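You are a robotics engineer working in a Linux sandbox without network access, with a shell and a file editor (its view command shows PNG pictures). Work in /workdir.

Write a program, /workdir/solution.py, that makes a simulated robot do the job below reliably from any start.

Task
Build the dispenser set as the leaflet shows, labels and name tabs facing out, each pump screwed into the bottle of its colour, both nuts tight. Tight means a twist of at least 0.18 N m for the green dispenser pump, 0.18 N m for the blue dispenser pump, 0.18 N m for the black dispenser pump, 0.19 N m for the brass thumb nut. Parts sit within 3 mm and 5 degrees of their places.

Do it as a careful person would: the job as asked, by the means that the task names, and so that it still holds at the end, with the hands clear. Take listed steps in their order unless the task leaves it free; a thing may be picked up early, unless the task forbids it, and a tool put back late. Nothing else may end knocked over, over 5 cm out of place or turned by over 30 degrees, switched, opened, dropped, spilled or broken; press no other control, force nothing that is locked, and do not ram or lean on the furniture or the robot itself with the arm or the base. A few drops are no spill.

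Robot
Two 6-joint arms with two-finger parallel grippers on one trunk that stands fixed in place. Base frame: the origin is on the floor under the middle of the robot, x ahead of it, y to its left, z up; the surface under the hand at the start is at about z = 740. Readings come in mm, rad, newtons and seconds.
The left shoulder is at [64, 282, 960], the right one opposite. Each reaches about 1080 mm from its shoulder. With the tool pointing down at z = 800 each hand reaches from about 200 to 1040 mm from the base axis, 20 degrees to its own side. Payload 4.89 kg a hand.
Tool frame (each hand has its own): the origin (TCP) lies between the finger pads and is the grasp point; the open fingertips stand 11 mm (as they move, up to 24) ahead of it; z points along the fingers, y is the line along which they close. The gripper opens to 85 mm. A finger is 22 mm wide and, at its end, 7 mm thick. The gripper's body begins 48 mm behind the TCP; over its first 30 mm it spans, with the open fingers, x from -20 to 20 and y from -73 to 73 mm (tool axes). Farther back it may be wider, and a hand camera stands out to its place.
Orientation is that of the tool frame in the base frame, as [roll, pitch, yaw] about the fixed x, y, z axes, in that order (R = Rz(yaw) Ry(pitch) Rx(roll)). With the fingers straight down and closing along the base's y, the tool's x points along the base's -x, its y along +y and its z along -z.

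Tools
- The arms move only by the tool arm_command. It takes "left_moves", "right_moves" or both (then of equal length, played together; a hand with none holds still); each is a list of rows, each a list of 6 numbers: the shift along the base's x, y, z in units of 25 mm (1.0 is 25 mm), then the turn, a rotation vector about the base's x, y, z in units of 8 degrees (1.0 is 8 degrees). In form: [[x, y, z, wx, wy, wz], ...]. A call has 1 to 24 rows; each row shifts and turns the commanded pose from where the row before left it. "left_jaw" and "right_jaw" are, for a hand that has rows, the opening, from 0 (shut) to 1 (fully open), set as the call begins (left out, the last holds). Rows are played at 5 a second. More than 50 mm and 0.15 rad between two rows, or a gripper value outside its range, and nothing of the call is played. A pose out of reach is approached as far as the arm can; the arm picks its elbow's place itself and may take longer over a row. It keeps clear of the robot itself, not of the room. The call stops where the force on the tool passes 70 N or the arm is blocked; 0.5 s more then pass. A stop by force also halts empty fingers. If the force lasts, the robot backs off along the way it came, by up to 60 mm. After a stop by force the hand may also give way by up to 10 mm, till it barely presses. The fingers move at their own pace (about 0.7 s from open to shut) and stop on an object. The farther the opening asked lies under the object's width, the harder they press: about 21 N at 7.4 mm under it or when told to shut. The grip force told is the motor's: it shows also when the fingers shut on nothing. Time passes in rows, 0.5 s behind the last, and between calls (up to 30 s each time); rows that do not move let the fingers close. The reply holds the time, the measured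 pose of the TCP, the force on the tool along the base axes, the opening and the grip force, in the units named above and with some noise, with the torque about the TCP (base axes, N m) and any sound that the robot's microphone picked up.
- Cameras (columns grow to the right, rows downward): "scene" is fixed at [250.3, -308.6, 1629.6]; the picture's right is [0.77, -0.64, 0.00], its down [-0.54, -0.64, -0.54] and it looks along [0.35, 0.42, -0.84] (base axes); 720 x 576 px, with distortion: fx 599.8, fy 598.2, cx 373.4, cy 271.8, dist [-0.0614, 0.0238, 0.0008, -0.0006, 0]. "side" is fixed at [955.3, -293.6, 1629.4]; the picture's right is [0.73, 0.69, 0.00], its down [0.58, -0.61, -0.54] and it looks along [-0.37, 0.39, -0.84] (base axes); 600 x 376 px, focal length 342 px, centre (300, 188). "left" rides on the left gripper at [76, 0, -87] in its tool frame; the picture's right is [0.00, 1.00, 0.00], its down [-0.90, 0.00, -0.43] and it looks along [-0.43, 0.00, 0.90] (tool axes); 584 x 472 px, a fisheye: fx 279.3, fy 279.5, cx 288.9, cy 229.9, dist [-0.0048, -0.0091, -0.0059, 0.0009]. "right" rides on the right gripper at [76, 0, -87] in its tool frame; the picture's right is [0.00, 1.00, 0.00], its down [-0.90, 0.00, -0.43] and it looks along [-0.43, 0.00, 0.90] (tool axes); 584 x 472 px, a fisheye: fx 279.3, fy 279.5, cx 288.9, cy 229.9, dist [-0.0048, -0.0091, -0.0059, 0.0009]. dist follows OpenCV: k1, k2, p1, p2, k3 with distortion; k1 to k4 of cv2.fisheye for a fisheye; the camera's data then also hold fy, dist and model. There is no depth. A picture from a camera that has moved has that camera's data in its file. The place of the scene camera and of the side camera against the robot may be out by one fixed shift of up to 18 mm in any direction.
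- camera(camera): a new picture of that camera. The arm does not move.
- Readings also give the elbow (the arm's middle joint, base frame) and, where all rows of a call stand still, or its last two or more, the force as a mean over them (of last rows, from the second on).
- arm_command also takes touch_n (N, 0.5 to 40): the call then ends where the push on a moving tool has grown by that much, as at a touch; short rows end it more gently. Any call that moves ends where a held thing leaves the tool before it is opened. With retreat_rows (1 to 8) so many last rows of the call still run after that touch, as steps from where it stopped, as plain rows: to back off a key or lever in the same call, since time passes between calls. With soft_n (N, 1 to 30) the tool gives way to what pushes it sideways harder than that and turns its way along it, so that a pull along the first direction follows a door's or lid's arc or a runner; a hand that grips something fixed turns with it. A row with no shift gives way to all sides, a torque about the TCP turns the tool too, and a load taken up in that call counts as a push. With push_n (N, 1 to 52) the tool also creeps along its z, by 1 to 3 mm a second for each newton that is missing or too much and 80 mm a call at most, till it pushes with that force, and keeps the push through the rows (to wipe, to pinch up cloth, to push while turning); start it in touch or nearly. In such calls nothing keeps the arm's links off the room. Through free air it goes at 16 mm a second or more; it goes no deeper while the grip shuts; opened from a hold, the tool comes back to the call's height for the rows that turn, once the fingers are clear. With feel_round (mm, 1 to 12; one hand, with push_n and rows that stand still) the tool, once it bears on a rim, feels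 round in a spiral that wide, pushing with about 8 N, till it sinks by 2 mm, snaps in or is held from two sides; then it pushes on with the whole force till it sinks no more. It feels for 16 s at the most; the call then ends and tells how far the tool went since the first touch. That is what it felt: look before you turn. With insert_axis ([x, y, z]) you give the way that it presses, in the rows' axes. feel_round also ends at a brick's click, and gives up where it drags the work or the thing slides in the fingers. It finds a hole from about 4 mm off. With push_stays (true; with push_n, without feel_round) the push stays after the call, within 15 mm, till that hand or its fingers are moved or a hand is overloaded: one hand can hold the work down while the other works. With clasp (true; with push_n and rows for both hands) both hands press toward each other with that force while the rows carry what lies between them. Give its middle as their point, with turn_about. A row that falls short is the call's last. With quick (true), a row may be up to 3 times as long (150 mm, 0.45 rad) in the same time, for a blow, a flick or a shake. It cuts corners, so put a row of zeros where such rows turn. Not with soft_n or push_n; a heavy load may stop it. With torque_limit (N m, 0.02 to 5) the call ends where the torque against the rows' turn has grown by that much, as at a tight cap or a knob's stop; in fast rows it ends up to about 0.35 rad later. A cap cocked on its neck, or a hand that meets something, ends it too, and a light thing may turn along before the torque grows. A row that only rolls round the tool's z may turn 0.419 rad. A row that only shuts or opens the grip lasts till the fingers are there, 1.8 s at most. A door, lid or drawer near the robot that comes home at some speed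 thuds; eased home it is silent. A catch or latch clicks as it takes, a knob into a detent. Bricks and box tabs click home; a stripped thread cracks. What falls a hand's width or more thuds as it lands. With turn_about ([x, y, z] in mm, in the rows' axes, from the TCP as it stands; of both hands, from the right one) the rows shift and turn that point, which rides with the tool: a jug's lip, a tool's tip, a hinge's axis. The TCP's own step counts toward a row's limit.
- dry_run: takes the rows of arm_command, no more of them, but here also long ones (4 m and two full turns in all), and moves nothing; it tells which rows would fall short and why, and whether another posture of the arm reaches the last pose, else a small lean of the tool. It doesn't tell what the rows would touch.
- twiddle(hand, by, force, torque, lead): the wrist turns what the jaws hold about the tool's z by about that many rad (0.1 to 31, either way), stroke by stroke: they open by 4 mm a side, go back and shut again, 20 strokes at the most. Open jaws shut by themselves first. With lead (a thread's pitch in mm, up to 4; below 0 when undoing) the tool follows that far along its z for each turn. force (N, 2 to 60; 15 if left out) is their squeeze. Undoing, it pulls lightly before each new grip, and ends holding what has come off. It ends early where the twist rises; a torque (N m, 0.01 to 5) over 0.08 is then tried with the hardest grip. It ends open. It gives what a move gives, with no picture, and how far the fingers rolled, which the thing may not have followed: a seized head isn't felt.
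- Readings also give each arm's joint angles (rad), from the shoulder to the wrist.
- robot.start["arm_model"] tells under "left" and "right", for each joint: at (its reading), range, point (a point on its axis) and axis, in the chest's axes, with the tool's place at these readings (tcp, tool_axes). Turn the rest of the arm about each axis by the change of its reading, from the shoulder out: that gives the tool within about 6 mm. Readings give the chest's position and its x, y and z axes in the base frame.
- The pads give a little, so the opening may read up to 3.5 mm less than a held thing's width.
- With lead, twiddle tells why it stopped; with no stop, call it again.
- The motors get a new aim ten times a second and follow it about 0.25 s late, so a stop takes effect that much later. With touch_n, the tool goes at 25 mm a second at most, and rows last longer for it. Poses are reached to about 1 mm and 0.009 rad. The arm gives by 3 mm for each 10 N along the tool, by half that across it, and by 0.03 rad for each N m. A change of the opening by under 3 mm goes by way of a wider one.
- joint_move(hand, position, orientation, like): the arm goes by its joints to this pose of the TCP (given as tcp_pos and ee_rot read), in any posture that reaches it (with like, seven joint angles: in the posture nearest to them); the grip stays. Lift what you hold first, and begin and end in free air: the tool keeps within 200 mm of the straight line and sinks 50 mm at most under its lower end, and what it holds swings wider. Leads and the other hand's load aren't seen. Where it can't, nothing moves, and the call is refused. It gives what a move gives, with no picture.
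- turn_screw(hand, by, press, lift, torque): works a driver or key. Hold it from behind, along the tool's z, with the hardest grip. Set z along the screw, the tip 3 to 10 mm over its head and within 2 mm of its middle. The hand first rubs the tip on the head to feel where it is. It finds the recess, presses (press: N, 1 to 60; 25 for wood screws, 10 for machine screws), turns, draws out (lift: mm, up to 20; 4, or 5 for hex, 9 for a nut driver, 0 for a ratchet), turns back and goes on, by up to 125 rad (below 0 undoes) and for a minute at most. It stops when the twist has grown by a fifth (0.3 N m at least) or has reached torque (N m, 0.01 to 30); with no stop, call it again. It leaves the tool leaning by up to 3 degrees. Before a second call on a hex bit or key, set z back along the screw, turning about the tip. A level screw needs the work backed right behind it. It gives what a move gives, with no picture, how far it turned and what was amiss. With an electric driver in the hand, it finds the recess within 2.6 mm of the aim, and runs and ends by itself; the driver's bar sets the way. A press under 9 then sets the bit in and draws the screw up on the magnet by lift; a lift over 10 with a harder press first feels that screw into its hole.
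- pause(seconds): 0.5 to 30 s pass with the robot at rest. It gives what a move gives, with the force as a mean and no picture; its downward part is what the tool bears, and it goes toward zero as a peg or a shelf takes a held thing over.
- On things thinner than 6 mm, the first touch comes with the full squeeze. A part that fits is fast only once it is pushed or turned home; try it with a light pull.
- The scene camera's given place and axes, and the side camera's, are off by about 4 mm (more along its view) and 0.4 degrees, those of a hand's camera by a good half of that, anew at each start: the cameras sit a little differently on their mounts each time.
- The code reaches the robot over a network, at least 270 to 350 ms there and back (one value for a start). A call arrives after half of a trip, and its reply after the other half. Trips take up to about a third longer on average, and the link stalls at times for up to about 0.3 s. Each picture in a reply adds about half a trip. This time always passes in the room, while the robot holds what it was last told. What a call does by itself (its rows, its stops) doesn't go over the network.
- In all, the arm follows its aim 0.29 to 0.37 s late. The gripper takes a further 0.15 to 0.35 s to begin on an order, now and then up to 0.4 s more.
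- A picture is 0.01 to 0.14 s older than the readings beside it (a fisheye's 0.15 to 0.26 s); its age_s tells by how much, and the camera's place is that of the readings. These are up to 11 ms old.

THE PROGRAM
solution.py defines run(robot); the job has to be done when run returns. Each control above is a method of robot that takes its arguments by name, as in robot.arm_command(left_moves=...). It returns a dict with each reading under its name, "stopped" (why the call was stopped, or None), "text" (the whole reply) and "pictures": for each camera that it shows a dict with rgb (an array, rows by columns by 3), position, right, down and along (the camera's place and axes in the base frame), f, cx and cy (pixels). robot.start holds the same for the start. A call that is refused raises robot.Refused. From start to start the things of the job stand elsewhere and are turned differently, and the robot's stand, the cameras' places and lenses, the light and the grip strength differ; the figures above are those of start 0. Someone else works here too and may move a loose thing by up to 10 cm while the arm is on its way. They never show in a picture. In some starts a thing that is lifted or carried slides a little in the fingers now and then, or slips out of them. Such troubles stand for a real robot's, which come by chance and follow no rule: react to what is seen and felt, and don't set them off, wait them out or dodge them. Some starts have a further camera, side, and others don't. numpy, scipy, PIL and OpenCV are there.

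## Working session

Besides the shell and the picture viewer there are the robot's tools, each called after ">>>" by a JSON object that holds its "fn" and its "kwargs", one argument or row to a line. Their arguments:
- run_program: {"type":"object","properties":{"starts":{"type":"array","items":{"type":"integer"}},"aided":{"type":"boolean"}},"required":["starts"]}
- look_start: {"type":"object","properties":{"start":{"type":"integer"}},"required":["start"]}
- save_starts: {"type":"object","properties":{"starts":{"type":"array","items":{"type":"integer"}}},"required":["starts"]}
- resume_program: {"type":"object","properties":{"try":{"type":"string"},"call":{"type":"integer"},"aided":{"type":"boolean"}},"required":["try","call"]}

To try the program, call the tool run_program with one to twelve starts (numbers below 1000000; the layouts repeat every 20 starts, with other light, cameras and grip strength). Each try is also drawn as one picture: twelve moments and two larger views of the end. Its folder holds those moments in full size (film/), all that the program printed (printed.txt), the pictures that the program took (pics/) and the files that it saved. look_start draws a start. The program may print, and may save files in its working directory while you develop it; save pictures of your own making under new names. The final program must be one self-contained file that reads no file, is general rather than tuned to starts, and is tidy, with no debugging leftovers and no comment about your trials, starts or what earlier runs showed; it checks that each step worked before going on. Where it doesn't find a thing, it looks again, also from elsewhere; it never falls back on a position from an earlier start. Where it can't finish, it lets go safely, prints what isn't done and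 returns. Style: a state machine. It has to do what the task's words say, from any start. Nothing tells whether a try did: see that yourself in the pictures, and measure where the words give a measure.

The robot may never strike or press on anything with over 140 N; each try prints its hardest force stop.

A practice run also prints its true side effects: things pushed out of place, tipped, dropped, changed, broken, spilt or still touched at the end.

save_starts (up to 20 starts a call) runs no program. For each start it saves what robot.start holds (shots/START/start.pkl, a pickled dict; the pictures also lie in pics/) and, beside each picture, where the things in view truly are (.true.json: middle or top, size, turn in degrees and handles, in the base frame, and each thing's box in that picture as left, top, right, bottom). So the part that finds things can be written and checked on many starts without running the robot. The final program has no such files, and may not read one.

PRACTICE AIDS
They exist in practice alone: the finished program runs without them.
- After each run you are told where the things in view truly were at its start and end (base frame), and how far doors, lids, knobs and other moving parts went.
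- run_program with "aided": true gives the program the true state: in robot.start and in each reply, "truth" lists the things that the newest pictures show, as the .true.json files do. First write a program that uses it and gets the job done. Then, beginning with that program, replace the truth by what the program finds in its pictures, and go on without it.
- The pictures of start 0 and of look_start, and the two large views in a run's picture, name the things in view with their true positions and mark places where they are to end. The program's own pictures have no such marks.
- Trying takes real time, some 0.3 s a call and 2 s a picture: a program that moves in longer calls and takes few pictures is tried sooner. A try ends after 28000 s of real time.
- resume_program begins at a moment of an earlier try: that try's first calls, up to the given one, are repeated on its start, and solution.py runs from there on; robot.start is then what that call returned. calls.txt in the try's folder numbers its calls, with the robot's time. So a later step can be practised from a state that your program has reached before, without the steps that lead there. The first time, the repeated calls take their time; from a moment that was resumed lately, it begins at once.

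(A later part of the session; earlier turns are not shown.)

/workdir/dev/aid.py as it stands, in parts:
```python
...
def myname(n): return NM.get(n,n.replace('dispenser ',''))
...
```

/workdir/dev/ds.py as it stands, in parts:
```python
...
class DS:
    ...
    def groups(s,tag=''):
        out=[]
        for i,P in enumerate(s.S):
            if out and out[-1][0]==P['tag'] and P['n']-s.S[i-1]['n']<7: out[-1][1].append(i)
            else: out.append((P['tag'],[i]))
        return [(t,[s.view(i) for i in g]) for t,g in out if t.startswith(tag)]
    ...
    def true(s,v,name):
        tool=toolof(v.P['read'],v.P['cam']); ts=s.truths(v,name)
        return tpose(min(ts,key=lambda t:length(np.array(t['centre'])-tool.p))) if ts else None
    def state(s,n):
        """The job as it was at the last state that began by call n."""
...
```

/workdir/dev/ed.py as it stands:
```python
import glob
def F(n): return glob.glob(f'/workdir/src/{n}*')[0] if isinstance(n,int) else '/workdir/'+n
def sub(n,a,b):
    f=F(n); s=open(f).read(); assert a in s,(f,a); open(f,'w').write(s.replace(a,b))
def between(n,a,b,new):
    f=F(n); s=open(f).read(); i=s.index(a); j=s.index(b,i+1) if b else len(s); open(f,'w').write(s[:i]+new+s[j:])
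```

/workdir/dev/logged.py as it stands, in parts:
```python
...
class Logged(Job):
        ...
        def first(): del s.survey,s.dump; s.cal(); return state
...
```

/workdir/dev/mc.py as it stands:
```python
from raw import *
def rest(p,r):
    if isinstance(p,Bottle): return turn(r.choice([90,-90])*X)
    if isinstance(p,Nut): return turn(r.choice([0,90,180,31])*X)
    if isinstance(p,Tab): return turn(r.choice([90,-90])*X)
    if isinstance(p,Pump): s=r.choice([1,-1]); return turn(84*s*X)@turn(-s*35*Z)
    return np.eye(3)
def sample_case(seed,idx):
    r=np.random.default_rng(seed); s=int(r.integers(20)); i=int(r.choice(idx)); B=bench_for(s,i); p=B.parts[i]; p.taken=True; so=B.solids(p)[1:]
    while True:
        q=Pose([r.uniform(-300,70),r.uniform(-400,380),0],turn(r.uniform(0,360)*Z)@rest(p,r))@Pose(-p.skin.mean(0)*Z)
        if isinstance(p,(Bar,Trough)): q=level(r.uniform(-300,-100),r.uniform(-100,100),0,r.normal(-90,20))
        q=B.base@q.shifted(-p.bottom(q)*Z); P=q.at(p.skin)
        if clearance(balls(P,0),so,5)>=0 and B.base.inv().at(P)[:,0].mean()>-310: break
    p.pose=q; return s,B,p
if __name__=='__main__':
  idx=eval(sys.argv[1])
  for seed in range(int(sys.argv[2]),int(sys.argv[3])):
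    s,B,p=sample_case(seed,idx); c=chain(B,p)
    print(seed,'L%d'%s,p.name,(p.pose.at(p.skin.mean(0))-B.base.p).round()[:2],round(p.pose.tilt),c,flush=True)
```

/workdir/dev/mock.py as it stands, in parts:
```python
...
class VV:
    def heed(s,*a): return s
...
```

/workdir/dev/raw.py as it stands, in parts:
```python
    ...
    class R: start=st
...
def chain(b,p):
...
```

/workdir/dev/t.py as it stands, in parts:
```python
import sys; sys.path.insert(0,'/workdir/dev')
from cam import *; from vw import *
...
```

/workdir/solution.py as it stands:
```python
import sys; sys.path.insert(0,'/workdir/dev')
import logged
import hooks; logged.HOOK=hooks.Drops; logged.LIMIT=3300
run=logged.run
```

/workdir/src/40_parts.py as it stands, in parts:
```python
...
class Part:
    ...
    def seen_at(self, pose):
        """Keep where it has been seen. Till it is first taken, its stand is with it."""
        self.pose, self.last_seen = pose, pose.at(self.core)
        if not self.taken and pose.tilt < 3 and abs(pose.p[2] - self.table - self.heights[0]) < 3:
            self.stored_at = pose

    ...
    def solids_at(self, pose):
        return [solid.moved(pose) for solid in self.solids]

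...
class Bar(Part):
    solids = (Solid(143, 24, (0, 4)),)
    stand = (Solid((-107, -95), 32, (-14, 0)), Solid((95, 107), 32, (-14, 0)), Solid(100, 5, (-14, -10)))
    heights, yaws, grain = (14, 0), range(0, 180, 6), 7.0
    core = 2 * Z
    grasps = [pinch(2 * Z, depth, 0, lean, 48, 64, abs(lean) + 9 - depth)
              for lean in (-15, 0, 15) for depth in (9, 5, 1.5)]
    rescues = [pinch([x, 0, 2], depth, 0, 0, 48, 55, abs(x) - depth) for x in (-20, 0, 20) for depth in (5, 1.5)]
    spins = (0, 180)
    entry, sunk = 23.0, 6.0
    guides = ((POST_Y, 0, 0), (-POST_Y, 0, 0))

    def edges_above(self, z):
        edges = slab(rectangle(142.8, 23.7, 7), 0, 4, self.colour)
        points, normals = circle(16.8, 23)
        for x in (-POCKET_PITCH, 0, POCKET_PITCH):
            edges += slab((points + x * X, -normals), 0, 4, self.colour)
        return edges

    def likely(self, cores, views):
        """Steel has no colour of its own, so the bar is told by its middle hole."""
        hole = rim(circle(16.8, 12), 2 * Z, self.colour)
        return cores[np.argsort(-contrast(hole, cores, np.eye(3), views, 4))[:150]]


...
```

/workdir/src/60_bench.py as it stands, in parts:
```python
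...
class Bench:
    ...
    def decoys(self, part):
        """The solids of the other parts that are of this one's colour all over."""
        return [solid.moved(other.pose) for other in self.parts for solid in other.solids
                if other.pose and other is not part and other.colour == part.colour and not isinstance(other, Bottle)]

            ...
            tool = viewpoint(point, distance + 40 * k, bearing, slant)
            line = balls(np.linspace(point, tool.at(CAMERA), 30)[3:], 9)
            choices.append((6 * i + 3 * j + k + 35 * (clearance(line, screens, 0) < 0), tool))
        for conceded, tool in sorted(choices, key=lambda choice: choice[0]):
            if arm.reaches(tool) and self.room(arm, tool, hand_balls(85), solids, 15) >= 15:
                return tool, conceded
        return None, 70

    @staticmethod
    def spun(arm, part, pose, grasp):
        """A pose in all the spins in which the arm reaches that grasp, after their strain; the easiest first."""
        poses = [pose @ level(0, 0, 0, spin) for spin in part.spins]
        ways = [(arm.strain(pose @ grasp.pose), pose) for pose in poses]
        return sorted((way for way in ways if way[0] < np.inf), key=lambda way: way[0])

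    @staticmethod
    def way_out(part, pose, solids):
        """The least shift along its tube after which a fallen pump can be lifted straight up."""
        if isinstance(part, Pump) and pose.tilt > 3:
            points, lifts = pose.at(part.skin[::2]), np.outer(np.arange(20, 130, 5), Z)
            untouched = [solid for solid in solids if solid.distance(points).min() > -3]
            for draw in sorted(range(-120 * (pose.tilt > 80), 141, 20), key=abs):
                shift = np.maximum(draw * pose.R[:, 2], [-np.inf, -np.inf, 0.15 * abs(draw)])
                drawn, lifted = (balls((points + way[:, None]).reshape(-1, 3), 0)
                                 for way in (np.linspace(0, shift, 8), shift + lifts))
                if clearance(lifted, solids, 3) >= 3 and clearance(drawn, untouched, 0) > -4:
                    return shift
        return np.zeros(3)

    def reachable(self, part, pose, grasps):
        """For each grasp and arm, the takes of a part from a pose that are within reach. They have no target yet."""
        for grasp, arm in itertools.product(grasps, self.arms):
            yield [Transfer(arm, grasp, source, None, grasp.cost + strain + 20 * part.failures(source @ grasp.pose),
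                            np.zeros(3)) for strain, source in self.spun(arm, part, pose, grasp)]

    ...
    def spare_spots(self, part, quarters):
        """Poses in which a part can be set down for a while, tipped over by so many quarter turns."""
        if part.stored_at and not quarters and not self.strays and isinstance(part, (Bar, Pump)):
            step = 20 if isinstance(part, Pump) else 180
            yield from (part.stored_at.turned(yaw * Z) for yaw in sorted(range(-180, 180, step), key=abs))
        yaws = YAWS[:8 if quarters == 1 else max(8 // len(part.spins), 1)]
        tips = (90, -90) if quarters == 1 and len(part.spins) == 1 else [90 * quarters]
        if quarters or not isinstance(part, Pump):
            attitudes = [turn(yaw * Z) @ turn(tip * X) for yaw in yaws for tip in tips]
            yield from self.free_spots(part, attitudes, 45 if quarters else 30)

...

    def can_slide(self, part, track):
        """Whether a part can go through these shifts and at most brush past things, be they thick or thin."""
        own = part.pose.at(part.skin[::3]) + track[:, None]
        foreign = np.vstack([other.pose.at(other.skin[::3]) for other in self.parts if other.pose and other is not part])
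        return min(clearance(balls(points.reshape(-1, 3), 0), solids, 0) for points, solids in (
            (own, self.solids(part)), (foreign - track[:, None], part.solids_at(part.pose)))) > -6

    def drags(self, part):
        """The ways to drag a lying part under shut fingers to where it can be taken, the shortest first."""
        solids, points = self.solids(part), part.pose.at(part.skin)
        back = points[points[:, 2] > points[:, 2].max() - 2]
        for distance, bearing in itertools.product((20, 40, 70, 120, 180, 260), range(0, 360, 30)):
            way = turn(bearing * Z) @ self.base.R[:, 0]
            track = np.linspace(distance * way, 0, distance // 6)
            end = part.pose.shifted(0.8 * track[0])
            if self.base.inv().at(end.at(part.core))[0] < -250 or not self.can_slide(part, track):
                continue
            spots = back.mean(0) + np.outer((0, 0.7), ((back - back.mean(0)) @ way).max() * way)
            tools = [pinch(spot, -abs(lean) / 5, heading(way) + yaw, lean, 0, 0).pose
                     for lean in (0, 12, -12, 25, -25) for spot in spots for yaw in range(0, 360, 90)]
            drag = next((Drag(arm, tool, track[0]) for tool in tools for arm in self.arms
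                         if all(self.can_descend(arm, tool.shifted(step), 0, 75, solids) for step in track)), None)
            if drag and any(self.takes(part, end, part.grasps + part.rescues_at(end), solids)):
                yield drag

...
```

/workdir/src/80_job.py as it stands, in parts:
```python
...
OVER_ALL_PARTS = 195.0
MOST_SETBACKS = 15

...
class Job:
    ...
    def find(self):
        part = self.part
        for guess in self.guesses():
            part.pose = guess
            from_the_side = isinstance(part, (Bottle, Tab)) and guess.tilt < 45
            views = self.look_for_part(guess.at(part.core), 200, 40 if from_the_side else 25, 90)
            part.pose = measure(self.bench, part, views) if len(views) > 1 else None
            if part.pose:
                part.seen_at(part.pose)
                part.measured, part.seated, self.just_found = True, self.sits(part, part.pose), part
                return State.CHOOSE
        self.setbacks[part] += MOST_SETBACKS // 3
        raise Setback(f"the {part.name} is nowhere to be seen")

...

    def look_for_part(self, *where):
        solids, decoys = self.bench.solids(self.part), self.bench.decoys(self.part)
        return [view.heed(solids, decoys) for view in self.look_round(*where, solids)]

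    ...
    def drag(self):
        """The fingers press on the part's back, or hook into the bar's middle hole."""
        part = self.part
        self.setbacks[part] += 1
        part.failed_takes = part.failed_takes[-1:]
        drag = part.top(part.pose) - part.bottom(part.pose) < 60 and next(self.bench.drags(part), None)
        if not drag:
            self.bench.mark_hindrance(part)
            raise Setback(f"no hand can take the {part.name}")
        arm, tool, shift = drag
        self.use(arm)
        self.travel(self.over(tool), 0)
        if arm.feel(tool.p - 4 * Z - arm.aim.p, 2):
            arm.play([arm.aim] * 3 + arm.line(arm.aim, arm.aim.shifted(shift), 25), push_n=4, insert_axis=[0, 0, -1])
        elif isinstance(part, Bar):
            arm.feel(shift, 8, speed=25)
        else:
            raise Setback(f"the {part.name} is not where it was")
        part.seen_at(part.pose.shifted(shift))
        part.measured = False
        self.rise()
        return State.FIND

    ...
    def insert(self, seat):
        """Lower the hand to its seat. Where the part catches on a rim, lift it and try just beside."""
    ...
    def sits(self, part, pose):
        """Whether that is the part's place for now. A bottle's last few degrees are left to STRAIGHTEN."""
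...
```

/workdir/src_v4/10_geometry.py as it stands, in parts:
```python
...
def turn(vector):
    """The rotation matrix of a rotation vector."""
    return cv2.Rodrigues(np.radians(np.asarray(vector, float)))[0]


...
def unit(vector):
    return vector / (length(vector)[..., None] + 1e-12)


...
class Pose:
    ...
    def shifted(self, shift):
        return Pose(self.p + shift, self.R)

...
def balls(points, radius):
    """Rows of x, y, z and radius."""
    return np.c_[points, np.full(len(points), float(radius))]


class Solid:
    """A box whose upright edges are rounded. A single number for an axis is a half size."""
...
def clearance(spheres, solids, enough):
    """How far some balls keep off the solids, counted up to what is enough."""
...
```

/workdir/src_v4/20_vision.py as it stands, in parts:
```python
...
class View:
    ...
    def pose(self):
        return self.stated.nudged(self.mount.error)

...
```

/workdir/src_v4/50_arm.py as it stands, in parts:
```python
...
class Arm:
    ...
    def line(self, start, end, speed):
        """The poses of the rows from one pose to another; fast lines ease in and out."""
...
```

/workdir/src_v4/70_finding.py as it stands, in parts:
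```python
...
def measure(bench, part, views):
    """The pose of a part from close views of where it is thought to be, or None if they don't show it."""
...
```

View /workdir/v/a.png

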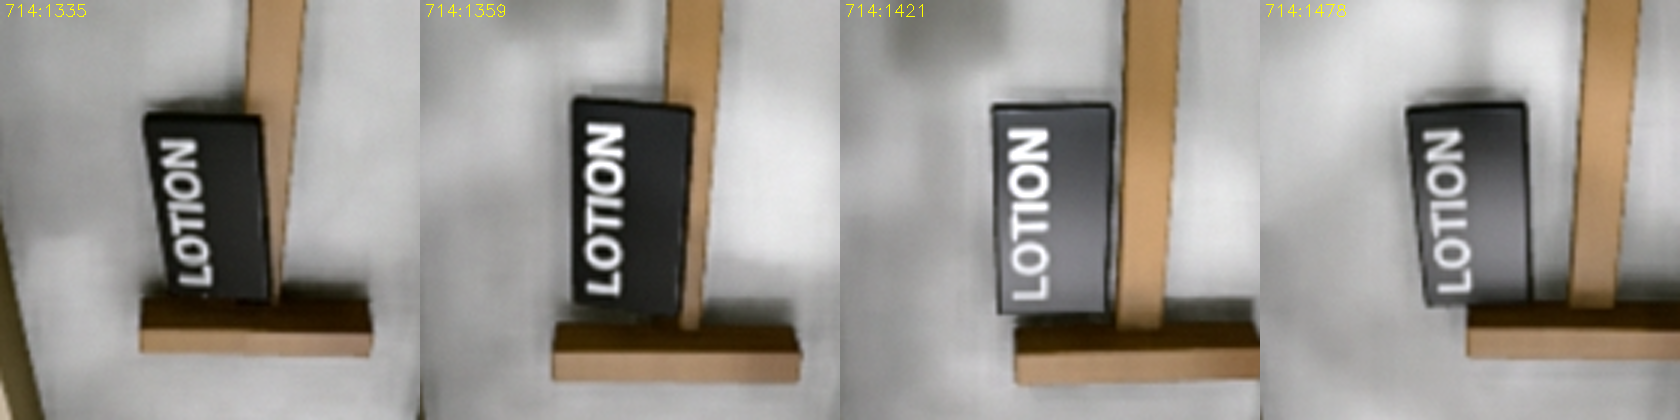

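```bash
cd /workdir/dev; export OMP_NUM_THREADS=1 OPENBLAS_NUM_THREADS=1; cat > /tmp/e.py <<'E'
import sys; sys.path.insert(0,'/workdir/dev')
from ed import *
between(60,"    def can_slide(self, part, track):","            spots = back.mean(0)",'''    @staticmethod
    def can_slide(points, track, solids, play):
        """Whether a part's points get through these shifts, given so much play to either side of each solid."""
        swept = (points[::2] + 2 * Z + track[:, None]).reshape(-1, 3)
        lanes = [balls(swept + side * np.cross(Z, unit(track[0])), 0) for side in (-play, play)]
        return all(any(clearance(lane, [solid], 0) > -0.5 for lane in lanes) for solid in solids)

    def drags(self, part):
        """The ways to drag a lying part under shut fingers to where it can be taken, the clear and short ones first."""
        solids, points = self.solids(part), part.pose.at(part.skin)
        back = points[points[:, 2] > points[:, 2].max() - 2]
        for play, distance, bearing in itertools.product((3, 18), (20, 40, 70, 120, 180, 260), range(0, 360, 30)):
            way = turn(bearing * Z) @ self.base.R[:, 0]
            track = np.linspace(distance * way, 0, distance // 6)
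            end = part.pose.shifted(0.8 * track[0])
            on_the_table = self.base.inv().at(end.at(part.core))[0] > -250
            if not on_the_table or not self.can_slide(points, track[:-1], solids[1:], play):
                continue
''')
sub(40,"stand = (Solid((-107, -95), 32, (-14, 0)), Solid((95, 107), 32, (-14, 0)), Solid(100, 5, (-14, -10)))","stand = (Solid((-107, -95), 32, (-24, 0)), Solid((95, 107), 32, (-24, 0)), Solid(100, 5, (-24, -10)))")
sub(60,"        yaws = YAWS[:8 if quarters == 1 else max(8 // len(part.spins), 1)]\n","        yaws = YAWS[:8 if quarters == 1 else 5 if isinstance(part, Tab) else max(8 // len(part.spins), 1)]\n")
sub(60,'"""Poses in which a part can be set down for a while, tipped over by so many quarter turns."""','"""Poses in which a part can be set down for a while, tipped over by so many quarter turns.\n\n        A tab is stood so that its name can be seen, which alone tells its top.\n        """')
E
python3 /tmp/e.py; cat > k3.py <<'E'
from ds import *
from raw import chain
for run,n in (('022_start702',177),('022_start702',220),('022_start702',1022),('019_start616',120),('019_start608',356),('022_start714',348),('022_start714',468),('022_start714',589),('022_start714',1335),('022_start714',1421)):
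    j=DS(run).state(n); B,p=j.bench,j.part; print(p.name,p.pose,chain(B,p))
E
python3 k3.py; cat mg.py
```

```text
blue bottle [665.3, 104.2, 761.4] yaw 1.9 tilt 90.0  PUSHl[  -0. -180.]l0 rw24c119l35>t0l60 OK 24s
blue bottle [670.2, 104.5, 761.6] yaw -0.8 tilt 90.0  PUSHl[  0. 260.]l0 rw24c115l30>t0l60 OK 17s
green name tab [553.1, 0.3, 741.7] yaw -89.6 tilt 90.0  rw54c41l45>t0l45 OK 0s
black bottle [620.8, 64.6, 761.0] yaw 179.8 tilt 90.5  PUSHl[  -0. -180.]l0 Xrw24c127l45>t90l0 lw49c47l30>t0l60 OK 42s
green bottle [864.2, 27.0, 760.6] yaw -2.2 tilt 90.0  PUSHl[ 0. 70.]l12 rw24c73l12>t90l30 rw49c42l45>t0l45 OK 25s
locking bar [592.9, -100.7, 772.7] yaw 90.0 tilt 0.0  PUSHr[-61.  35.]l0 OK 5s
black pump [669.3, -252.1, 753.1] yaw 90.7 tilt 90.0  Xrw28c49l0>t90l18 rw28c44l45>t0l45 OK 15s
black pump [667.0, -252.1, 753.0] yaw 92.8 tilt 90.0  PUSHr[10. 17.]l12 rw28c3l12>t90l3 rw28c44l45>t0l45 OK 18s
black name tab [474.9, -83.9, 748.8] yaw -84.8 tilt 103.8  PUSHl[-20. -35.]l0 rw54c2l14>t90l0 rw54c43l45>t0l45 OK 3s
black name tab [471.5, -81.9, 742.3] yaw -87.5 tilt 90.0  Xrw28c29l1>t90l0 rw54c43l45>t0l45 OK 2s
"""parts that have rolled up against something"""
from mc import *
def gutter(seed,idx):
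    r=np.random.default_rng(seed); s=int(r.integers(20)); i=int(r.choice(idx)); B=bench_for(s,i); p=B.parts[i]; p.taken=True
    for k in range(3000):
        p.pose=None; so=[x for x in B.solids(p)[1:] if abs(x.frame.R[2,2]-1)<.01]+[Solid((r.uniform(0,35),150),(-210,210),(0,320),0,B.base@Pose([82,0,0],turn(30*Y)))]
        x=r.uniform(35,120) if seed%2 else r.uniform(-135,-95)
        q=Pose([x,r.uniform(-150,150),0],turn(r.uniform(0,360)*Z)@rest(p,r))@Pose(-p.skin.mean(0)*Z)
        q=B.base@q.shifted(-p.bottom(q)*Z); P=q.at(p.skin)
        if 0<=clearance(balls(P,0),so,5)<4: p.pose=q; return s,B,p
    return s,B,None
if __name__=='__main__':
  idx=eval(sys.argv[1])
  for seed in range(int(sys.argv[2]),int(sys.argv[3])):
    s,B,p=gutter(seed,idx)
    if p: print(seed,'L%d'%s,p.name,(p.pose.at(p.skin.mean(0))-B.base.p).round()[:2],round(p.pose.tilt),chain(B,p),flush=True)
```

```bash
cd /workdir/dev; ./build dev "import hooks; logged.HOOK=hooks.One; logged.RESUME=('022_start702',177); logged.LIMIT=1500"; sed -n '175,180p' ../runs/022_start702/calls.txt | cut -c1-150
```

```text
175 423.2 s arm_command
176 424.5 s pause
177 424.8 s camera
178 436.5 s arm_command
179 437.7 s arm_command
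180 443.6 s arm_command
```

>>> {"fn": "resume_program", "kwargs": {
  "try": "022_start702",
  "call": 177,
  "aided": true
}}

```text
start 702: the program ran to its end; ended at 1223 s after 294 calls; force stops 0; side effects: none; picture: runs/023_start702/film.png
truly, at the start (base frame, mm): body wash bottle middle [618.0, 308.0, 804.0], turned 120.0 degrees; green name tab middle [543.0, 217.0, 759.0], turned -90.0 degrees; conditioner bottle middle [744.0, 342.0, 804.0], turned -115.0 degrees; blue name tab middle [583.0, 217.0, 759.0], turned -90.0 degrees; lotion bottle middle [736.0, 217.0, 804.0], turned -38.0 degrees; black name tab middle [503.0, 217.0, 759.0], turned -90.0 degrees; locking bar middle [627.0, 0.0, 756.0], turned -88.0 degrees; drip trough middle [534.0, -31.0, 748.0], turned -89.0 degrees; green dispenser pump middle [862.0, -287.0, 811.0], turned -88.0 degrees; blue dispenser pump middle [722.0, -293.0, 811.0], turned -88.0 degrees; black dispenser pump middle [792.0, -290.0, 811.0], turned -88.0 degrees; brass thumb nut middle [616.0, -234.0, 747.0], turned 153.0 degrees; brass thumb nut middle [614.0, -407.0, 747.0], turned 84.0 degrees; blue dispenser pump head middle [722.0, -298.0, 896.0], slid to -0.0 (shut 0.0, open 11.0); black dispenser pump head middle [792.0, -295.0, 896.0], slid to -0.0 (shut 0.0, open 11.0); green dispenser pump head middle [862.0, -293.0, 896.0], slid to -0.0 (shut 0.0, open 11.0)
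truly, at the end (base frame, mm): body wash bottle middle [618.0, 308.0, 804.0], turned 120.0 degrees; green name tab middle [543.0, 217.0, 759.0], turned -90.0 degrees; conditioner bottle middle [785.0, -1.0, 810.0], turned -91.0 degrees; blue name tab middle [582.0, 218.0, 759.0], turned -91.0 degrees; lotion bottle middle [786.0, -71.0, 810.0], turned -89.0 degrees; black name tab middle [503.0, 217.0, 759.0], turned -90.0 degrees; locking bar middle [617.0, 51.0, 756.0], turned -79.0 degrees; drip trough middle [534.0, -31.0, 748.0], turned -89.0 degrees; green dispenser pump middle [862.0, -287.0, 811.0], turned -88.0 degrees; blue dispenser pump middle [722.0, -293.0, 811.0], turned -88.0 degrees; black dispenser pump middle [792.0, -290.0, 811.0], turned -88.0 degrees; brass thumb nut middle [616.0, -234.0, 747.0], turned 153.0 degrees; brass thumb nut middle [614.0, -407.0, 747.0], turned 84.0 degrees; grid frame middle [565.0, -655.0, 754.0], turned -90.0 degrees; card reader middle [545.0, 510.0, 747.0], turned -94.0 degrees; frame rest middle [565.0, -655.0, 746.0], turned -90.0 degrees
truly, parts that move: blue dispenser pump head slides from 0 (shut) to 11 (open) mm: -0 at the start, -0 to -0 on the way, -0 at the end; black dispenser pump head slides from 0 (shut) to 11 (open) mm: -0 at the start, -0 to -0 on the way, -0 at the end; green dispenser pump head slides from 0 (shut) to 11 (open) mm: -0 at the start, -0 to -0 on the way, -0 at the end
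#222 PICK: the fingers met something over the blue bottle
#311 PICK: the fingers met something over the blue bottle
#330 PICK: the fingers met something over the blue bottle
#366 PICK: the fingers met something over the blue bottle
#383 PICK: the fingers met something over the blue bottle
Not done: green bottle, locking bar, left nut, right nut, black pump, blue pump, green pump, drip trough, black name tab, blue name tab, green name tab.
calls 471 real 788 cpu 133
```

```bash
cd /workdir/dev; export OMP_NUM_THREADS=1 OPENBLAS_NUM_THREADS=1; ./rng 023 702 177 480 190 | grep -E "TRUE|TRANSFER|SETBACK|push_n|STATE DRAG" | grep -v guess | cut -c1-190; python3 - <<'E'
from ds import *
d=DS('023_start702')
last=None
for P in d.S:
    t={myname(t['name']):t for t in P['truth']}
    if 'locking bar' in t and 'blue bottle' in t:
        k=[(t[n]['centre'],t[n].get('yaw')) for n in('locking bar','blue bottle')]
        if k!=last: print(P['n'],k)
        last=k
E
```

```text
#177 STATE DRAG blue bottle 424.8 3 3
#182 l 24 {push_n: 4,insert_axis: [0,0,-1]} [664.1,-48,798.9] [1.571] w 0.0 g23 F [-0.8,-0.7,0.3] 
#183 l 16 {push_n: 4,insert_axis: [0,0,-1]} [663.9,-125.6,779] [1.571] w 0.0 g23 F [0,0.3,-0.3] 
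#194 measure q 0.04 0.04 n 80 blue bottle None | TRUE ([669,26,731] 2.0 t0,90)
#215 measure q 0.91 0.95 n 136 blue bottle [666,90,759.4] 2.0 t89.7 | TRUE ([669,26,731] 2.0 t0,90)
#222 SETBACK the fingers met something over the blue bottle
#236 measure q 0.95 0.97 n 132 blue bottle [666.1,90.2,760.2] 0.9 t90.0 | TRUE ([668,26,732] 1.0 t0,90)
#236 STATE DRAG blue bottle 592.8 165 35
#242 l 24 {push_n: 4,insert_axis: [0,0,-1]} [666.1,143.9,800.2] [-1.572] w 0.1 g24 F [-0.3,-0.8,-0.1] 
#243 l 3 {push_n: 4,insert_axis: [0,0,-1]} [665.3,158.7,799.9] [-1.572] w 0.1 g24 F [0.6,0.6,-0.8] 
#255 measure q 0.00 0.00 n 128 blue bottle None | TRUE ([668,51,733] 1.0 t0,90)
#275 measure q 0.95 0.97 n 130 blue bottle [666.9,114.6,759.5] 1.3 t90.9 | TRUE ([668,51,733] 1.0 t0,90)
#275 STATE DRAG blue bottle 698.8 262 53
#279 l 12 {push_n: 4,insert_axis: [0,0,-1]} [642.5,39.4,798.2] [1.049] w 0.0 g23 F [0.9,0.8,0] 
#290 measure q 0.94 0.95 n 125 blue bottle [663.4,103.7,757.6] 2.9 t90.0 | TRUE ([667,40,739] 3.0 t0,90)
#290 STATE DRAG blue bottle 741.0 308 65
#293 l 24 {push_n: 4,insert_axis: [0,0,-1]} [662.3,154.2,801.6] [-1.571] w 0.0 g21 F [-0.4,-1.5,2.3] 
#294 l 4 {push_n: 4,insert_axis: [0,0,-1]} [663.2,172.5,801.5] [-1.571] w 0.0 g22 F [0.3,-1.5,4.7] 
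#306 measure q 0.98 1.00 n 123 blue bottle [661.9,205.5,757.7] 2.7 t90.0 | TRUE ([665,142,739] 3.0 t0,90)
#309 over q 0.95 0.95 n 38 blue bottle [661.3,205.6,757.7] 3.0 t90.0 | TRUE ([665,142,739] 3.0 t0,90)
#311 SETBACK the fingers met something over the blue bottle
#323 measure q 0.97 0.99 n 128 blue bottle [662.2,205.6,757.5] 2.6 t90.0 | TRUE ([665,142,739] 3.0 t0,90)
#328 over q 0.75 0.29 n 10 blue bottle [661.6,205.3,757.5] 1.9 t90.0 | TRUE ([665,142,739] 3.0 t0,90)
#330 SETBACK the fingers met something over the blue bottle
#344 measure q 0.97 0.99 n 126 blue bottle [661.6,205.4,758.7] 2.5 t90.0 | TRUE ([665,142,739] 3.0 t0,90)
#344 STATE DRAG blue bottle 896.8 466 92
#349 l 7 {push_n: 4,insert_axis: [0,0,-1]} [660,170.7,801.6] [-1.567] w 0.0 g21 F [0,-0.6,3.8] 
#361 measure q 0.98 0.99 n 126 blue bottle [662.4,222.5,757.7] 2.2 t90.0 | TRUE ([665,159,739] 2.0 t0,90)
#364 over q 0.92 0.92 n 38 blue bottle [661.8,222.8,757.7] 2.6 t90.0 | TRUE ([665,159,739] 2.0 t0,90)
#366 SETBACK the fingers met something over the blue bottle
#378 measure q 0.98 0.99 n 126 blue bottle [662.7,222.5,757.7] 2.1 t90.0 | TRUE ([665,159,739] 2.0 t0,90)
#381 over q 0.95 0.95 n 38 blue bottle [661.9,222.7,757.7] 2.6 t90.0 | TRUE ([665,159,739] 2.0 t0,90)
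#383 SETBACK the fingers met something over the blue bottle
#395 measure q 0.98 0.99 n 123 blue bottle [662.4,222.5,757.6] 2.3 t90.0 | TRUE ([665,159,739] 2.0 t0,90)
#395 STATE DRAG blue bottle 1034.2 591 113
#398 l 7 {push_n: 4,insert_axis: [0,0,-1]} [679,181,803.1] [-2.618] w 0.0 g22 F [-1.9,-1.8,4.7] 
#409 measure q 0.98 1.00 n 126 blue bottle [664.3,226.7,757.9] -1.5 t90.0 | TRUE ([663,163,739] -1.0 t0,90)
#414 over q 0.00 0.00 n 0 blue bottle [664.3,226.7,757.9] -1.5 t90.0 | TRUE ([663,163,739] -1.0 t0,90)
#419 TRANSFER right w 49 tool [663.4,195.5,767.1] 88.6 t135.0 to [524.4,120.1,739.2] 180.0 t0.0 tool [524.4,110.9,770.4] -90.0 t135.0
#425 held q 0.00 0.00 n 3 blue bottle [524.4,118.7,807.8] -179.8 t0.3 | TRUE ([526,119,807] 176.0 t0,3)
#439 measure q 0.82 0.88 n 151 blue bottle [524.5,114.5,739.2] 177.4 t0.0 | TRUE ([525,115,740] 176.0 t0,0)
#443 over q 0.73 0.73 n 22 blue bottle [524.5,114.5,739.2] 177.4 t0.0 | TRUE ([525,115,740] 176.0 t0,0)
#447 TRANSFER right w 38 tool [524.5,114.5,835.8] 177.4 t180.0 to [784.3,-0.1,745.2] -90.0 t0.0 tool [784.3,-0.1,841.8] -90.0 t180.0
#452 held q 0.00 0.00 n 25 blue bottle [783.4,0.2,814.1] -90.1 t0.3 | TRUE ([784,0,815] -91.0 t0,0)
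#469 set q 0.93 0.95 n 190 blue bottle [784.5,-0.3,745.5] -90.1 t0.2 | TRUE ([785,-1,746] -91.0 t0,0)
188 [([624.0, 0.0, 756.0], -88.0), ([669.0, 26.0, 761.0], 2.0)]
230 [([623.0, 0.0, 756.0], -89.0), ([668.0, 26.0, 760.0], 1.0)]
249 [([622.0, 11.0, 756.0], -87.0), ([668.0, 51.0, 760.0], 1.0)]
284 [([620.0, 11.0, 756.0], -87.0), ([667.0, 40.0, 759.0], 3.0)]
300 [([621.0, 52.0, 756.0], -81.0), ([665.0, 142.0, 759.0], 3.0)]
338 [([619.0, 51.0, 756.0], -80.0), ([665.0, 142.0, 759.0], 3.0)]
355 [([619.0, 51.0, 756.0], -80.0), ([665.0, 159.0, 759.0], 2.0)]
372 [([617.0, 51.0, 756.0], -79.0), ([665.0, 159.0, 759.0], 2.0)]
403 [([617.0, 51.0, 756.0], -79.0), ([663.0, 163.0, 759.0], -1.0)]
425 [([617.0, 51.0, 756.0], -79.0), ([526.0, 119.0, 872.0], 176.0)]
433 [([617.0, 51.0, 756.0], -79.0), ([525.0, 115.0, 804.0], 176.0)]
452 [([617.0, 51.0, 756.0], -79.0), ([784.0, 0.0, 879.0], -91.0)]
463 [([617.0, 51.0, 756.0], -79.0), ([785.0, -1.0, 810.0], -91.0)]
```

```bash
cd /workdir; cat src/20_vision.py
```

```text
# --------------------------------------------------------------------------
# Pictures, and fitting a part's edges to them
# --------------------------------------------------------------------------

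# Weights of red, green and blue whose sum rises on the way off a thing of that colour.
TINTS = {"green": (1.2, -1.4, 0.4), "blue": (1.2, 0.0, -1.0), "brass": (-0.7, -0.3, 1.0), "wood": (-0.6, -0.2, 1.0),
         "black": (0.33, 0.33, 0.33), "shade": (0.33, 0.33, 0.33), "steel": (0.33, 0.33, 0.33),
         "glass": (0.33, 0.33, 0.33)}


def is_coloured(rgb, colour):
    """Which of these balanced pixels may be of that colour. Steel mirrors any colour."""
    red, green, blue = np.moveaxis(rgb, -1, 0)
    if colour == "green":
        return green > 1.25 * np.maximum(red, blue) + 0.015
    if colour == "blue":
        return (blue > 1.35 * red + 0.03) & (blue > green)
    if colour == "brass":
        glaring = (green > 1) & (blue < 0.84 * green)
        return ((blue < 0.42 * green - 0.02) | glaring) & (green > 0.6 * red) & (green < red + 0.2 * glaring)
    if colour == "black":
        return (rgb.max(-1) < 0.36) & (np.maximum(green, blue) < 1.25 * red + 0.04) & (red < blue + 0.14)
    return np.ones(red.shape, bool)


class Mount:
    """How a hand camera sits against its stated place, as a step for Pose.nudged."""

    SPREAD = np.array([3.0, 3.0, 6.0, 0.4, 0.4, 0.4])

    def __init__(self):
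        self.error = np.zeros(6)


class View:
    """A picture of a hand camera, balanced so that the table is grey. sight tells how far each pixel sees."""

    def __init__(self, picture, mount, tool, opening):
        left, _, right = np.linalg.svd(np.array([picture[k] for k in ("right", "down", "along")]).T)
        self.stated = Pose(picture["position"], left @ right)
        self.mount, self.tool = mount, tool
        self.focal = np.array([picture["f"], picture.get("fy", picture["f"])])
        self.centre = np.array([picture["cx"], picture["cy"]])
        self.dist = np.array(picture["dist"][:4], float)
        self.rgb = picture["rgb"].astype(np.float32)
        self.sight = self._lens_circle()
        self.hide(tool.at(block) for block in gripper_blocks(opening))
        self._balance()

    @property
    def pose(self):
        return self.stated.nudged(self.mount.error)

    def _lens_circle(self):
        rows, columns = np.indices(self.rgb.shape[:2])
        inside = np.hypot(columns - self.centre[0], rows - self.centre[1]) < 1.03 * self.focal[0]
        inside[:3] = inside[-3:] = inside[:, :3] = inside[:, -3:] = False
        return inside * np.float32(5000)

    def _balance(self):
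        pixels = self.rgb[::3, ::3][self.sight[::3, ::3] > 0] + 1
        grey = pixels.mean(1)
        bright = pixels[(grey >= np.median(grey)) & (grey <= np.percentile(grey, 97))]
        tint = np.log(bright / bright.mean(1, keepdims=True))
        cast = np.zeros(3)
        for width in (0.12, 0.08, 0.05, 0.03, 0.03):
            weight = np.exp(-0.5 * (length(tint - cast) / width) ** 2) + 1e-12
            cast = weight @ tint / weight.sum()
        self.rgb *= (np.exp(-cast) / np.percentile(grey, 80)).astype(np.float32)
        self.smooth = cv2.GaussianBlur(self.rgb, (0, 0), 0.7)

    def hide(self, blocks, margin=6):
        """Leave out what lies behind these convex sets of points."""
        for block in blocks:
            first, second = np.triu_indices(len(block), 1)
            share = np.linspace(0, 1, 6)[:, None, None]
            points = (block[first] * share + block[second] * (1 - share)).reshape(-1, 3)
            hull = cv2.convexHull(np.rint(self.project(points)).astype(np.int32))
            cv2.fillConvexPoly(self.sight, hull, 0)
            cv2.polylines(self.sight, [hull], True, 0, 2 * margin)

    def heed(self, solids, decoys):
        """Leave out what lies behind the solids, and all that is in line with the decoys."""
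        flat = (np.dstack(np.indices(self.sight.shape)[::-1, 1::3, 1::3]) - self.centre) / self.focal
        rays = np.dstack([unit(flat) * np.sin(length(flat))[..., None], np.cos(length(flat))]) @ self.pose.R.T
        sight = np.min([solid.far_side(self.pose.p, rays) for solid in solids], 0)
        for solid in decoys:
            sight[cv2.dilate(np.isfinite(solid.far_side(self.pose.p, rays)).astype(np.uint8), None) > 0] = 0
        sight = cv2.resize(sight.astype(np.float32), self.sight.shape[::-1], interpolation=cv2.INTER_NEAREST)
        self.sight = np.minimum(self.sight, sight)
        return self

    def project(self, points):
        pose = self.pose
        local = (points - pose.p) @ pose.R
        radius = np.hypot(local[..., 0], local[..., 1]) + 1e-9
        angle = np.minimum(np.arctan2(radius, local[..., 2]), 1.5)
        bent = angle * np.polyval([*self.dist[::-1], 1], angle * angle)
        return local[..., :2] * (bent / radius)[..., None] * self.focal + self.centre

    def sees(self, points, pixels):
        return sample(self.sight, pixels, cv2.INTER_NEAREST) > length(points - self.pose.p)

    def shows(self, points, detail):
        """Which points are in sight, and near enough to make out a detail of that size."""
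        return self.sees(points, self.project(points)) & (1.4 * length(points - self.pose.p) < detail * self.focal[0])

    def gaps(self, points, colour):
        """How far each point lies, across the line of sight, from the nearest patch of that colour."""
        pixels = cv2.distanceTransform((~is_coloured(self.smooth, colour)).astype(np.uint8), cv2.DIST_L2, 3)
        return sample(pixels, self.project(points), cv2.INTER_NEAREST) * length(points - self.pose.p) / self.focal[0]


def sample(image, pixels, how=cv2.INTER_LINEAR):
    """The image's values at an array of (column, row) places; zero outside of it."""
    flat = pixels.reshape(-1, 2)
    padded = np.zeros(((len(flat) // 512 + 1) * 512, 2), np.float32)
    padded[:len(flat)] = flat
    values = cv2.remap(image, padded.reshape(-1, 512, 2), None, how)
    return values.reshape(len(padded), -1)[:len(flat)].reshape(pixels.shape[:-1] + image.shape[2:])


class Edges:
    """Points along a part's edges, in its own frame.

    Each has the edge's direction (along), the way off the part (out), the normals of the faces beside
    it and the part's colour there. It shows where just one of those faces is seen; a print has only one.
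    """

    FIELDS = ("point", "along", "out", "face", "other_face", "colour")

    def __init__(self, point, along, out, face, other_face, colour):
        self.point, self.along, self.out, self.face, self.other_face = (
            np.array(np.broadcast_to(value, np.shape(point)), float) for value in (point, along, out, face, other_face))
        self.colour = np.array(np.broadcast_to(colour, len(point)))
        self.tint = np.array([TINTS[name] for name in self.colour]).reshape(-1, 3)
        self.signed = ~np.isin(self.colour, ("steel", "glass"))

    def __add__(self, other):
        return Edges(*(np.concatenate([getattr(self, name), getattr(other, name)]) for name in self.FIELDS))

    def __getitem__(self, which):
        return Edges(*(getattr(self, name)[which] for name in self.FIELDS))

    def moved(self, pose):
        return Edges(pose.at(self.point), *(getattr(self, name) @ pose.R.T for name in self.FIELDS[1:-1]), self.colour)

    def showing(self, eye):
        """Which points show from the eye (or from each of several eyes), given in the part's frame."""
        first, second = (eye @ face.T - (self.point * face).sum(1) for face in (self.face, self.other_face))
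        steep = first > 0.22 * length(eye - self.point.mean(0))[..., None]
        return np.where(self.other_face.any(1), (first > 0) != (second > 0), steep)

    def painted(self, rgb, which=slice(None)):
        """Which of these pixels, taken at some of the points, have the part's colour."""
        result = np.zeros(rgb.shape[:-1], bool)
        for name in set(self.colour):
            rows = (self.colour == name)[which]
            result[rows] = is_coloured(rgb[rows], name)
        return result


class Match:
    """The edge in one view that lies nearest to each showing point of a part."""

    STEP = 0.5

    def __init__(self, edges, pose, view, reach):
        edges = edges[edges.showing(pose.inv().at(view.pose.p))]
        pixel = view.project(pose.at(edges.point))
        along = unit(view.project(pose.at(edges.point + 0.2 * edges.along)) - pixel)
        normal = along[:, ::-1] * [1, -1]
        outward = view.project(pose.at(edges.point + 0.2 * edges.out)) - pixel
        normal *= np.where((normal * outward).sum(1) < 0, -1, 1)[:, None]
        offset, strength = self._strongest(edges, view, pixel, along, normal, reach)
        target = pixel + offset[:, None] * normal
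        seen = view.sees(pose.at(edges.point), np.stack([pixel, target])).all(0)
        found = seen & (strength > 0.035)
        self.view, self.showing, self.expected = view, len(pixel), int(seen.sum())
        self.point, self.target, self.normal = edges.point[found], target[found], normal[found]
        self.weight = np.minimum(strength[found] / 0.12, 1)

    def _strongest(self, edges, view, pixel, along, normal, reach):
        offsets = np.arange(-reach - 3, reach + 1.6, self.STEP)
        line = pixel[:, None] + offsets[:, None] * normal[:, None]
        colour = sum(sample(view.rgb, line + side * along[:, None], cv2.INTER_CUBIC)
                     for side in (-1.5, -0.5, 0.5, 1.5)) / 4
        painted = edges.painted(colour)
        value, grey = (colour[:, 3:] * edges.tint[:, None]).sum(2), colour[:, 6:-3].mean(2)
        slope = value[:, 4:] + value[:, 3:-1] - value[:, 1:-3] - value[:, :-4]
        slope = np.where(edges.signed[:, None], slope, abs(slope)) / 1.5
        before, here, after = slope[:, :-2], slope[:, 1:-1], slope[:, 2:]
        peak = (here >= before) & (here > after) & (painted[:, :-9] | painted[:, 3:-6])
        strength, offsets = np.where(peak, here, 0) / (grey + 0.15), offsets[6:-3]
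        merit = np.sqrt(np.clip(strength, 1e-9, 0.5)) * np.exp(-0.7 * (offsets / reach) ** 2)
        best = np.arange(len(pixel)), merit.argmax(1)
        fine = (after - before)[best] / (2 * np.maximum((2 * here - before - after)[best], 1e-6))
        return offsets[best[1]] + self.STEP * np.clip(fine, -0.5, 0.5), strength[best]

    def misses(self, pose):
        return ((self.view.project(pose.at(self.point)) - self.target) * self.normal).sum(1)

    def hits(self, pose, within=1.2):
        return self.weight[abs(self.misses(pose)) < within].sum()


class Fit:
    """A part's pose as fitted to its edges in some views, beginning at a guess.

    spread says how far the guess may be off (0 holds it fixed), as a step in the given frame or else
    in level axes at the part's origin. The mounts that are named are fitted along with it.
    quality is the share of the expected edge points that were found in their place, best_quality is
    that share in the two best views alone, and doubt is what is left of the spread.
    """

    def __init__(self, edges, guess, views, spread, reaches=(6, 4, 2.5, 2, 2), frame=None, mounts=()):
        self.frame, self.mounts = frame or Pose(guess.p), mounts
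        self.guess = self.frame.inv() @ guess
        spread = np.concatenate([spread] + [mount.SPREAD for mount in mounts]).astype(float)
        state = np.concatenate([np.zeros(6)] + [mount.error for mount in mounts])
        free = np.flatnonzero(spread)
        prior = np.diag(spread[free] ** -2)
        for reach in reaches:
            self.matches = [Match(edges, self._take(state), view, reach) for view in views]
            misses = self._misses(state)
            slopes = np.stack([(self._misses(state + 0.01 * np.eye(len(state))[i]) - misses) / 0.01
                               for i in free], 1)
            trust = np.concatenate([match.weight for match in self.matches])
            step = np.zeros(len(free))
            for width in reach * np.array([0.8, 0.5, 0.3, 0.25, 0.25]):
                weighted = slopes.T * trust / (1 + ((misses + slopes @ step) / width) ** 2)
                certainty = weighted @ slopes + prior
                step = -np.linalg.solve(certainty, weighted @ misses + prior @ state[free])
            state[free] += step
        self.pose = self._take(state)
        hits, expected, showing = np.array([(match.hits(self.pose), match.expected, match.showing)
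                                            for match in self.matches]).T
        self.expected = expected.sum()
        self.quality = hits.sum() / max(self.expected, 12)
        self.best_quality = np.sort(hits / np.maximum(np.maximum(expected, 0.7 * showing), 12))[-2:].mean()
        doubt = np.zeros(len(state))
        doubt[free] = np.sqrt(np.diag(np.linalg.inv(certainty)))
        self.doubt = doubt[:6]

    def _take(self, state):
        for index, mount in enumerate(self.mounts, 1):
            mount.error = state[6 * index:6 * index + 6].copy()
        return self.frame.nudged(state[:6]) @ self.guess

    def _misses(self, state):
        pose = self._take(state)
        return np.concatenate([match.misses(pose) for match in self.matches])


def contrast(edges, origins, axes, views, gap):
    """For the edges put in each of many frames: how well the colour steps across them (-1 to 1)."""
    total, count = np.zeros(len(origins)), np.zeros(len(origins))
    axes = np.broadcast_to(axes, (len(origins), 3, 3))
    for view in views:
        shown = np.flatnonzero(view.shows(origins + axes @ edges.point.mean(0), gap))
        eyes = np.einsum("ni,nij->nj", view.pose.p - origins, axes)
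        frame, which = np.nonzero(edges.showing(eyes[shown]))
        frame, points = shown[frame], edges.point[which]
        across = unit(np.cross(edges.along[which], eyes[frame] - points))
        across *= gap * np.sign(dot(across, edges.out[which]))[:, None]
        beside = np.stack([origins[frame] + dot(axes[frame], (points + side * across)[:, None]) for side in (-1, 1)])
        pixels = view.project(beside)
        seen = view.sees(beside[0], pixels).all(0)
        inside, outside = sample(view.smooth, pixels)
        rise = np.tanh(dot(np.log((outside + 0.08) / (inside + 0.08)), edges.tint[which]) / 0.3)
        rise = np.minimum(np.where(edges.signed[which], rise, abs(rise)), 0.3 + edges.painted(inside, which))
        total += np.bincount(frame, rise * seen, len(origins))
        count += np.bincount(frame, 0.4 + 0.6 * seen, len(origins))
    return total / (count + 10)


def leaders(scores, origins, axes, apart, keep):
    """The poses with the best scores, no two of them close together."""
    best = []
    for index in np.argsort(-scores):
        if len(best) < keep and scores[index] > 0.1 and all(length(origins[index] - pose.p) > apart for pose in best):
            best.append(Pose(origins[index], axes[index]))
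    return best


def search(edges, origins, yaws, views, gap, keep=1):
    """The upright poses that suit the views best, of all at these origins and yaws."""
    found = []
    for yaw in yaws:
        scores = contrast(edges, origins, turn(yaw * Z), views, gap)
        found += [(scores[i], origins[i], turn(yaw * Z)) for i in np.argsort(-scores)[:20 * keep]]
    return leaders(*map(np.array, zip(*found)), 7 * gap, keep) if found else []


def climb(edges, origins, axes, views, gap, keep):
    """The poses that suit the views best, as reached from the most promising frames in ever smaller steps."""
    random = np.random.default_rng(0)
    levers = np.sqrt([(np.cross(edges.point, axis) ** 2).sum(1).mean() for axis in (X, Y, Z)])
    scores = contrast(edges, origins, axes, views, 1.3 * gap)
    for count, size in ((200, 1.0), (150, 1.0), (100, 1.0), (70, 0.7), (50, 0.5), (40, 0.35), (30, 0.25)):
        parents = np.repeat(np.argsort(-scores)[:count], 25)
        steps = gap * size * random.standard_t(2, (len(parents), 6)) * (random.random((len(parents), 6)) < 0.5)
        steps[::25] = 0
        origins = origins[parents] + dot(axes[parents], steps[:, None, :3])
        axes = axes[parents] @ Rotation.from_rotvec(steps[:, 3:] / levers).as_matrix()
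        scores = contrast(edges, origins, axes, views, (0.5 + 0.5 * size) * gap)
        best = scores.reshape(-1, 25).argmax(1) + np.arange(0, len(parents), 25)
        scores, origins, axes = scores[best], origins[best], axes[best]
    return leaders(scores, origins, axes, 0.6 * gap, keep)
```

```bash
cd /workdir/dev; export OMP_NUM_THREADS=1 OPENBLAS_NUM_THREADS=1; cat > /tmp/e.py <<'E'
import sys; sys.path.insert(0,'/workdir/dev')
from ed import *
sub(80,"""True, self.sits(part, part.pose), part
""","""True, self.sits(part, part.pose), part
                if part.taken:
                    self.follow_neighbours(views)
""")
sub(80,"""    def look_for_part(self, *where):""",'''    def follow_neighbours(self, views):
        """A part that fell or was dragged may have pushed the bar or the trough aside."""
        outline = balls(self.part.pose.at(self.part.skin), 0)
        for other in self.bench.parts:
            if isinstance(other, (Bar, Trough)) and other.pose and not other.taken:
                if clearance(outline, other.solids_at(other.pose), 20) < 20:
                    other.seen_at(measure(self.bench, other, views) or other.pose)

    def look_for_part(self, *where):''')
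sub(80,"""            arm.play([arm.aim] * 3 + arm.line(arm.aim, arm.aim.shifted(shift), 25), push_n=4, insert_axis=[0, 0, -1])
""","""            arm.play([arm.aim] * 3 + arm.line(arm.aim, arm.aim.shifted(shift), 25),
                     push_n=min(3 + self.setbacks[part], 9), insert_axis=[0, 0, -1])
""")
sub(80,"""        part.seen_at(part.pose.shifted(shift))
        part.measured = False
""","""        part.seen_at(part.pose.shifted(shift))
        part.measured, self.set_nudged = False, True
""")
sub(80,"MOST_SETBACKS = 15","MOST_SETBACKS = 21")
E
python3 /tmp/e.py; cat > k4.py <<'E'
from ds import *
d=DS('023_start702')
for t,V in d.groups('FIND'):
    n=V[-1].P['n']; V=V[-3:]; j=d.state(n); B,p=j.bench,j.part; bar=B.parts[3]
    if not p.pose: continue
    V=[v.heed(B.solids(p),B.decoys(p)) for v in V]
    if 'last' in globals(): bar.seen_at(last)
    t0=time.time(); j.follow_neighbours(V); last=bar.pose; print(n,bar.pose,d.true(V[1],'locking bar'),round(time.time()-t0))
E
python3 k4.py; python3 mock.py 0 1 2>&1 | tail -8; awk 'length>120' ../src/*.py
```

```text
215 [624.0, -0.3, 753.2] yaw 92.0 tilt 0.0 [624.0, 0.0, 754.0] yaw -88.0 tilt 0.0 5
236 [621.8, 0.0, 753.2] yaw 91.1 tilt 0.0 [623.0, 0.0, 754.0] yaw -89.0 tilt 0.0 4
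275 [621.9, 11.3, 753.2] yaw 92.9 tilt 0.0 [622.0, 11.0, 754.0] yaw -87.0 tilt 0.0 3
290 [619.7, 10.6, 753.2] yaw 92.8 tilt 0.0 [620.0, 11.0, 754.0] yaw -87.0 tilt 0.0 3
306 [620.4, 51.9, 753.1] yaw 98.7 tilt 0.0 [621.0, 52.0, 754.0] yaw -81.0 tilt 0.0 3
323 [620.5, 51.9, 752.9] yaw 98.7 tilt 0.0 [621.0, 52.0, 754.0] yaw -81.0 tilt 0.0 4
344 [618.2, 51.3, 753.2] yaw 99.8 tilt 0.0 [619.0, 51.0, 754.0] yaw -80.0 tilt 0.0 4
361 [618.6, 51.2, 753.2] yaw 99.7 tilt 0.0 [619.0, 51.0, 754.0] yaw -80.0 tilt 0.0 3
378 [616.9, 50.8, 753.2] yaw 100.7 tilt 0.0 [617.0, 51.0, 754.0] yaw -79.0 tilt 0.0 3
395 [616.7, 50.7, 753.2] yaw 100.8 tilt 0.0 [617.0, 51.0, 754.0] yaw -79.0 tilt 0.0 4
409 [616.6, 50.7, 753.2] yaw 100.8 tilt 0.0 [617.0, 51.0, 754.0] yaw -79.0 tilt 0.0 3
439 [616.6, 50.7, 753.2] yaw 100.8 tilt 0.0 [617.0, 51.0, 754.0] yaw -79.0 tilt 0.0 2
   SLOW PLACE green pump 4
The dispenser set is built.
0 bot:L2 bot:L2 nut:R7* bot:L2 bar:R0 nut:L0 nut:R0 pum:R0 pum:R0 pum:R12 tro:R0 tab:L15 tab:L15 tab:L15 419 3491 117 72s
   SLOW PLACE black bottle 5
   SLOW PLACE locking bar 5
   SLOW PLACE left nut 5
The dispenser set is built.
1 bot:L2 bot:L2 bot:R2 bar:L0 nut:L0 nut:L0 pum:R0 pum:R0 pum:R0 tro:L0 tab:L15 tab:L15 tab:L15 403 3196 112 51s
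```

```bash
cd /workdir; dev/build; wc solution.py; cp solution.py sol_024.py
```

```text
  2278  13524 111400 solution.py
```

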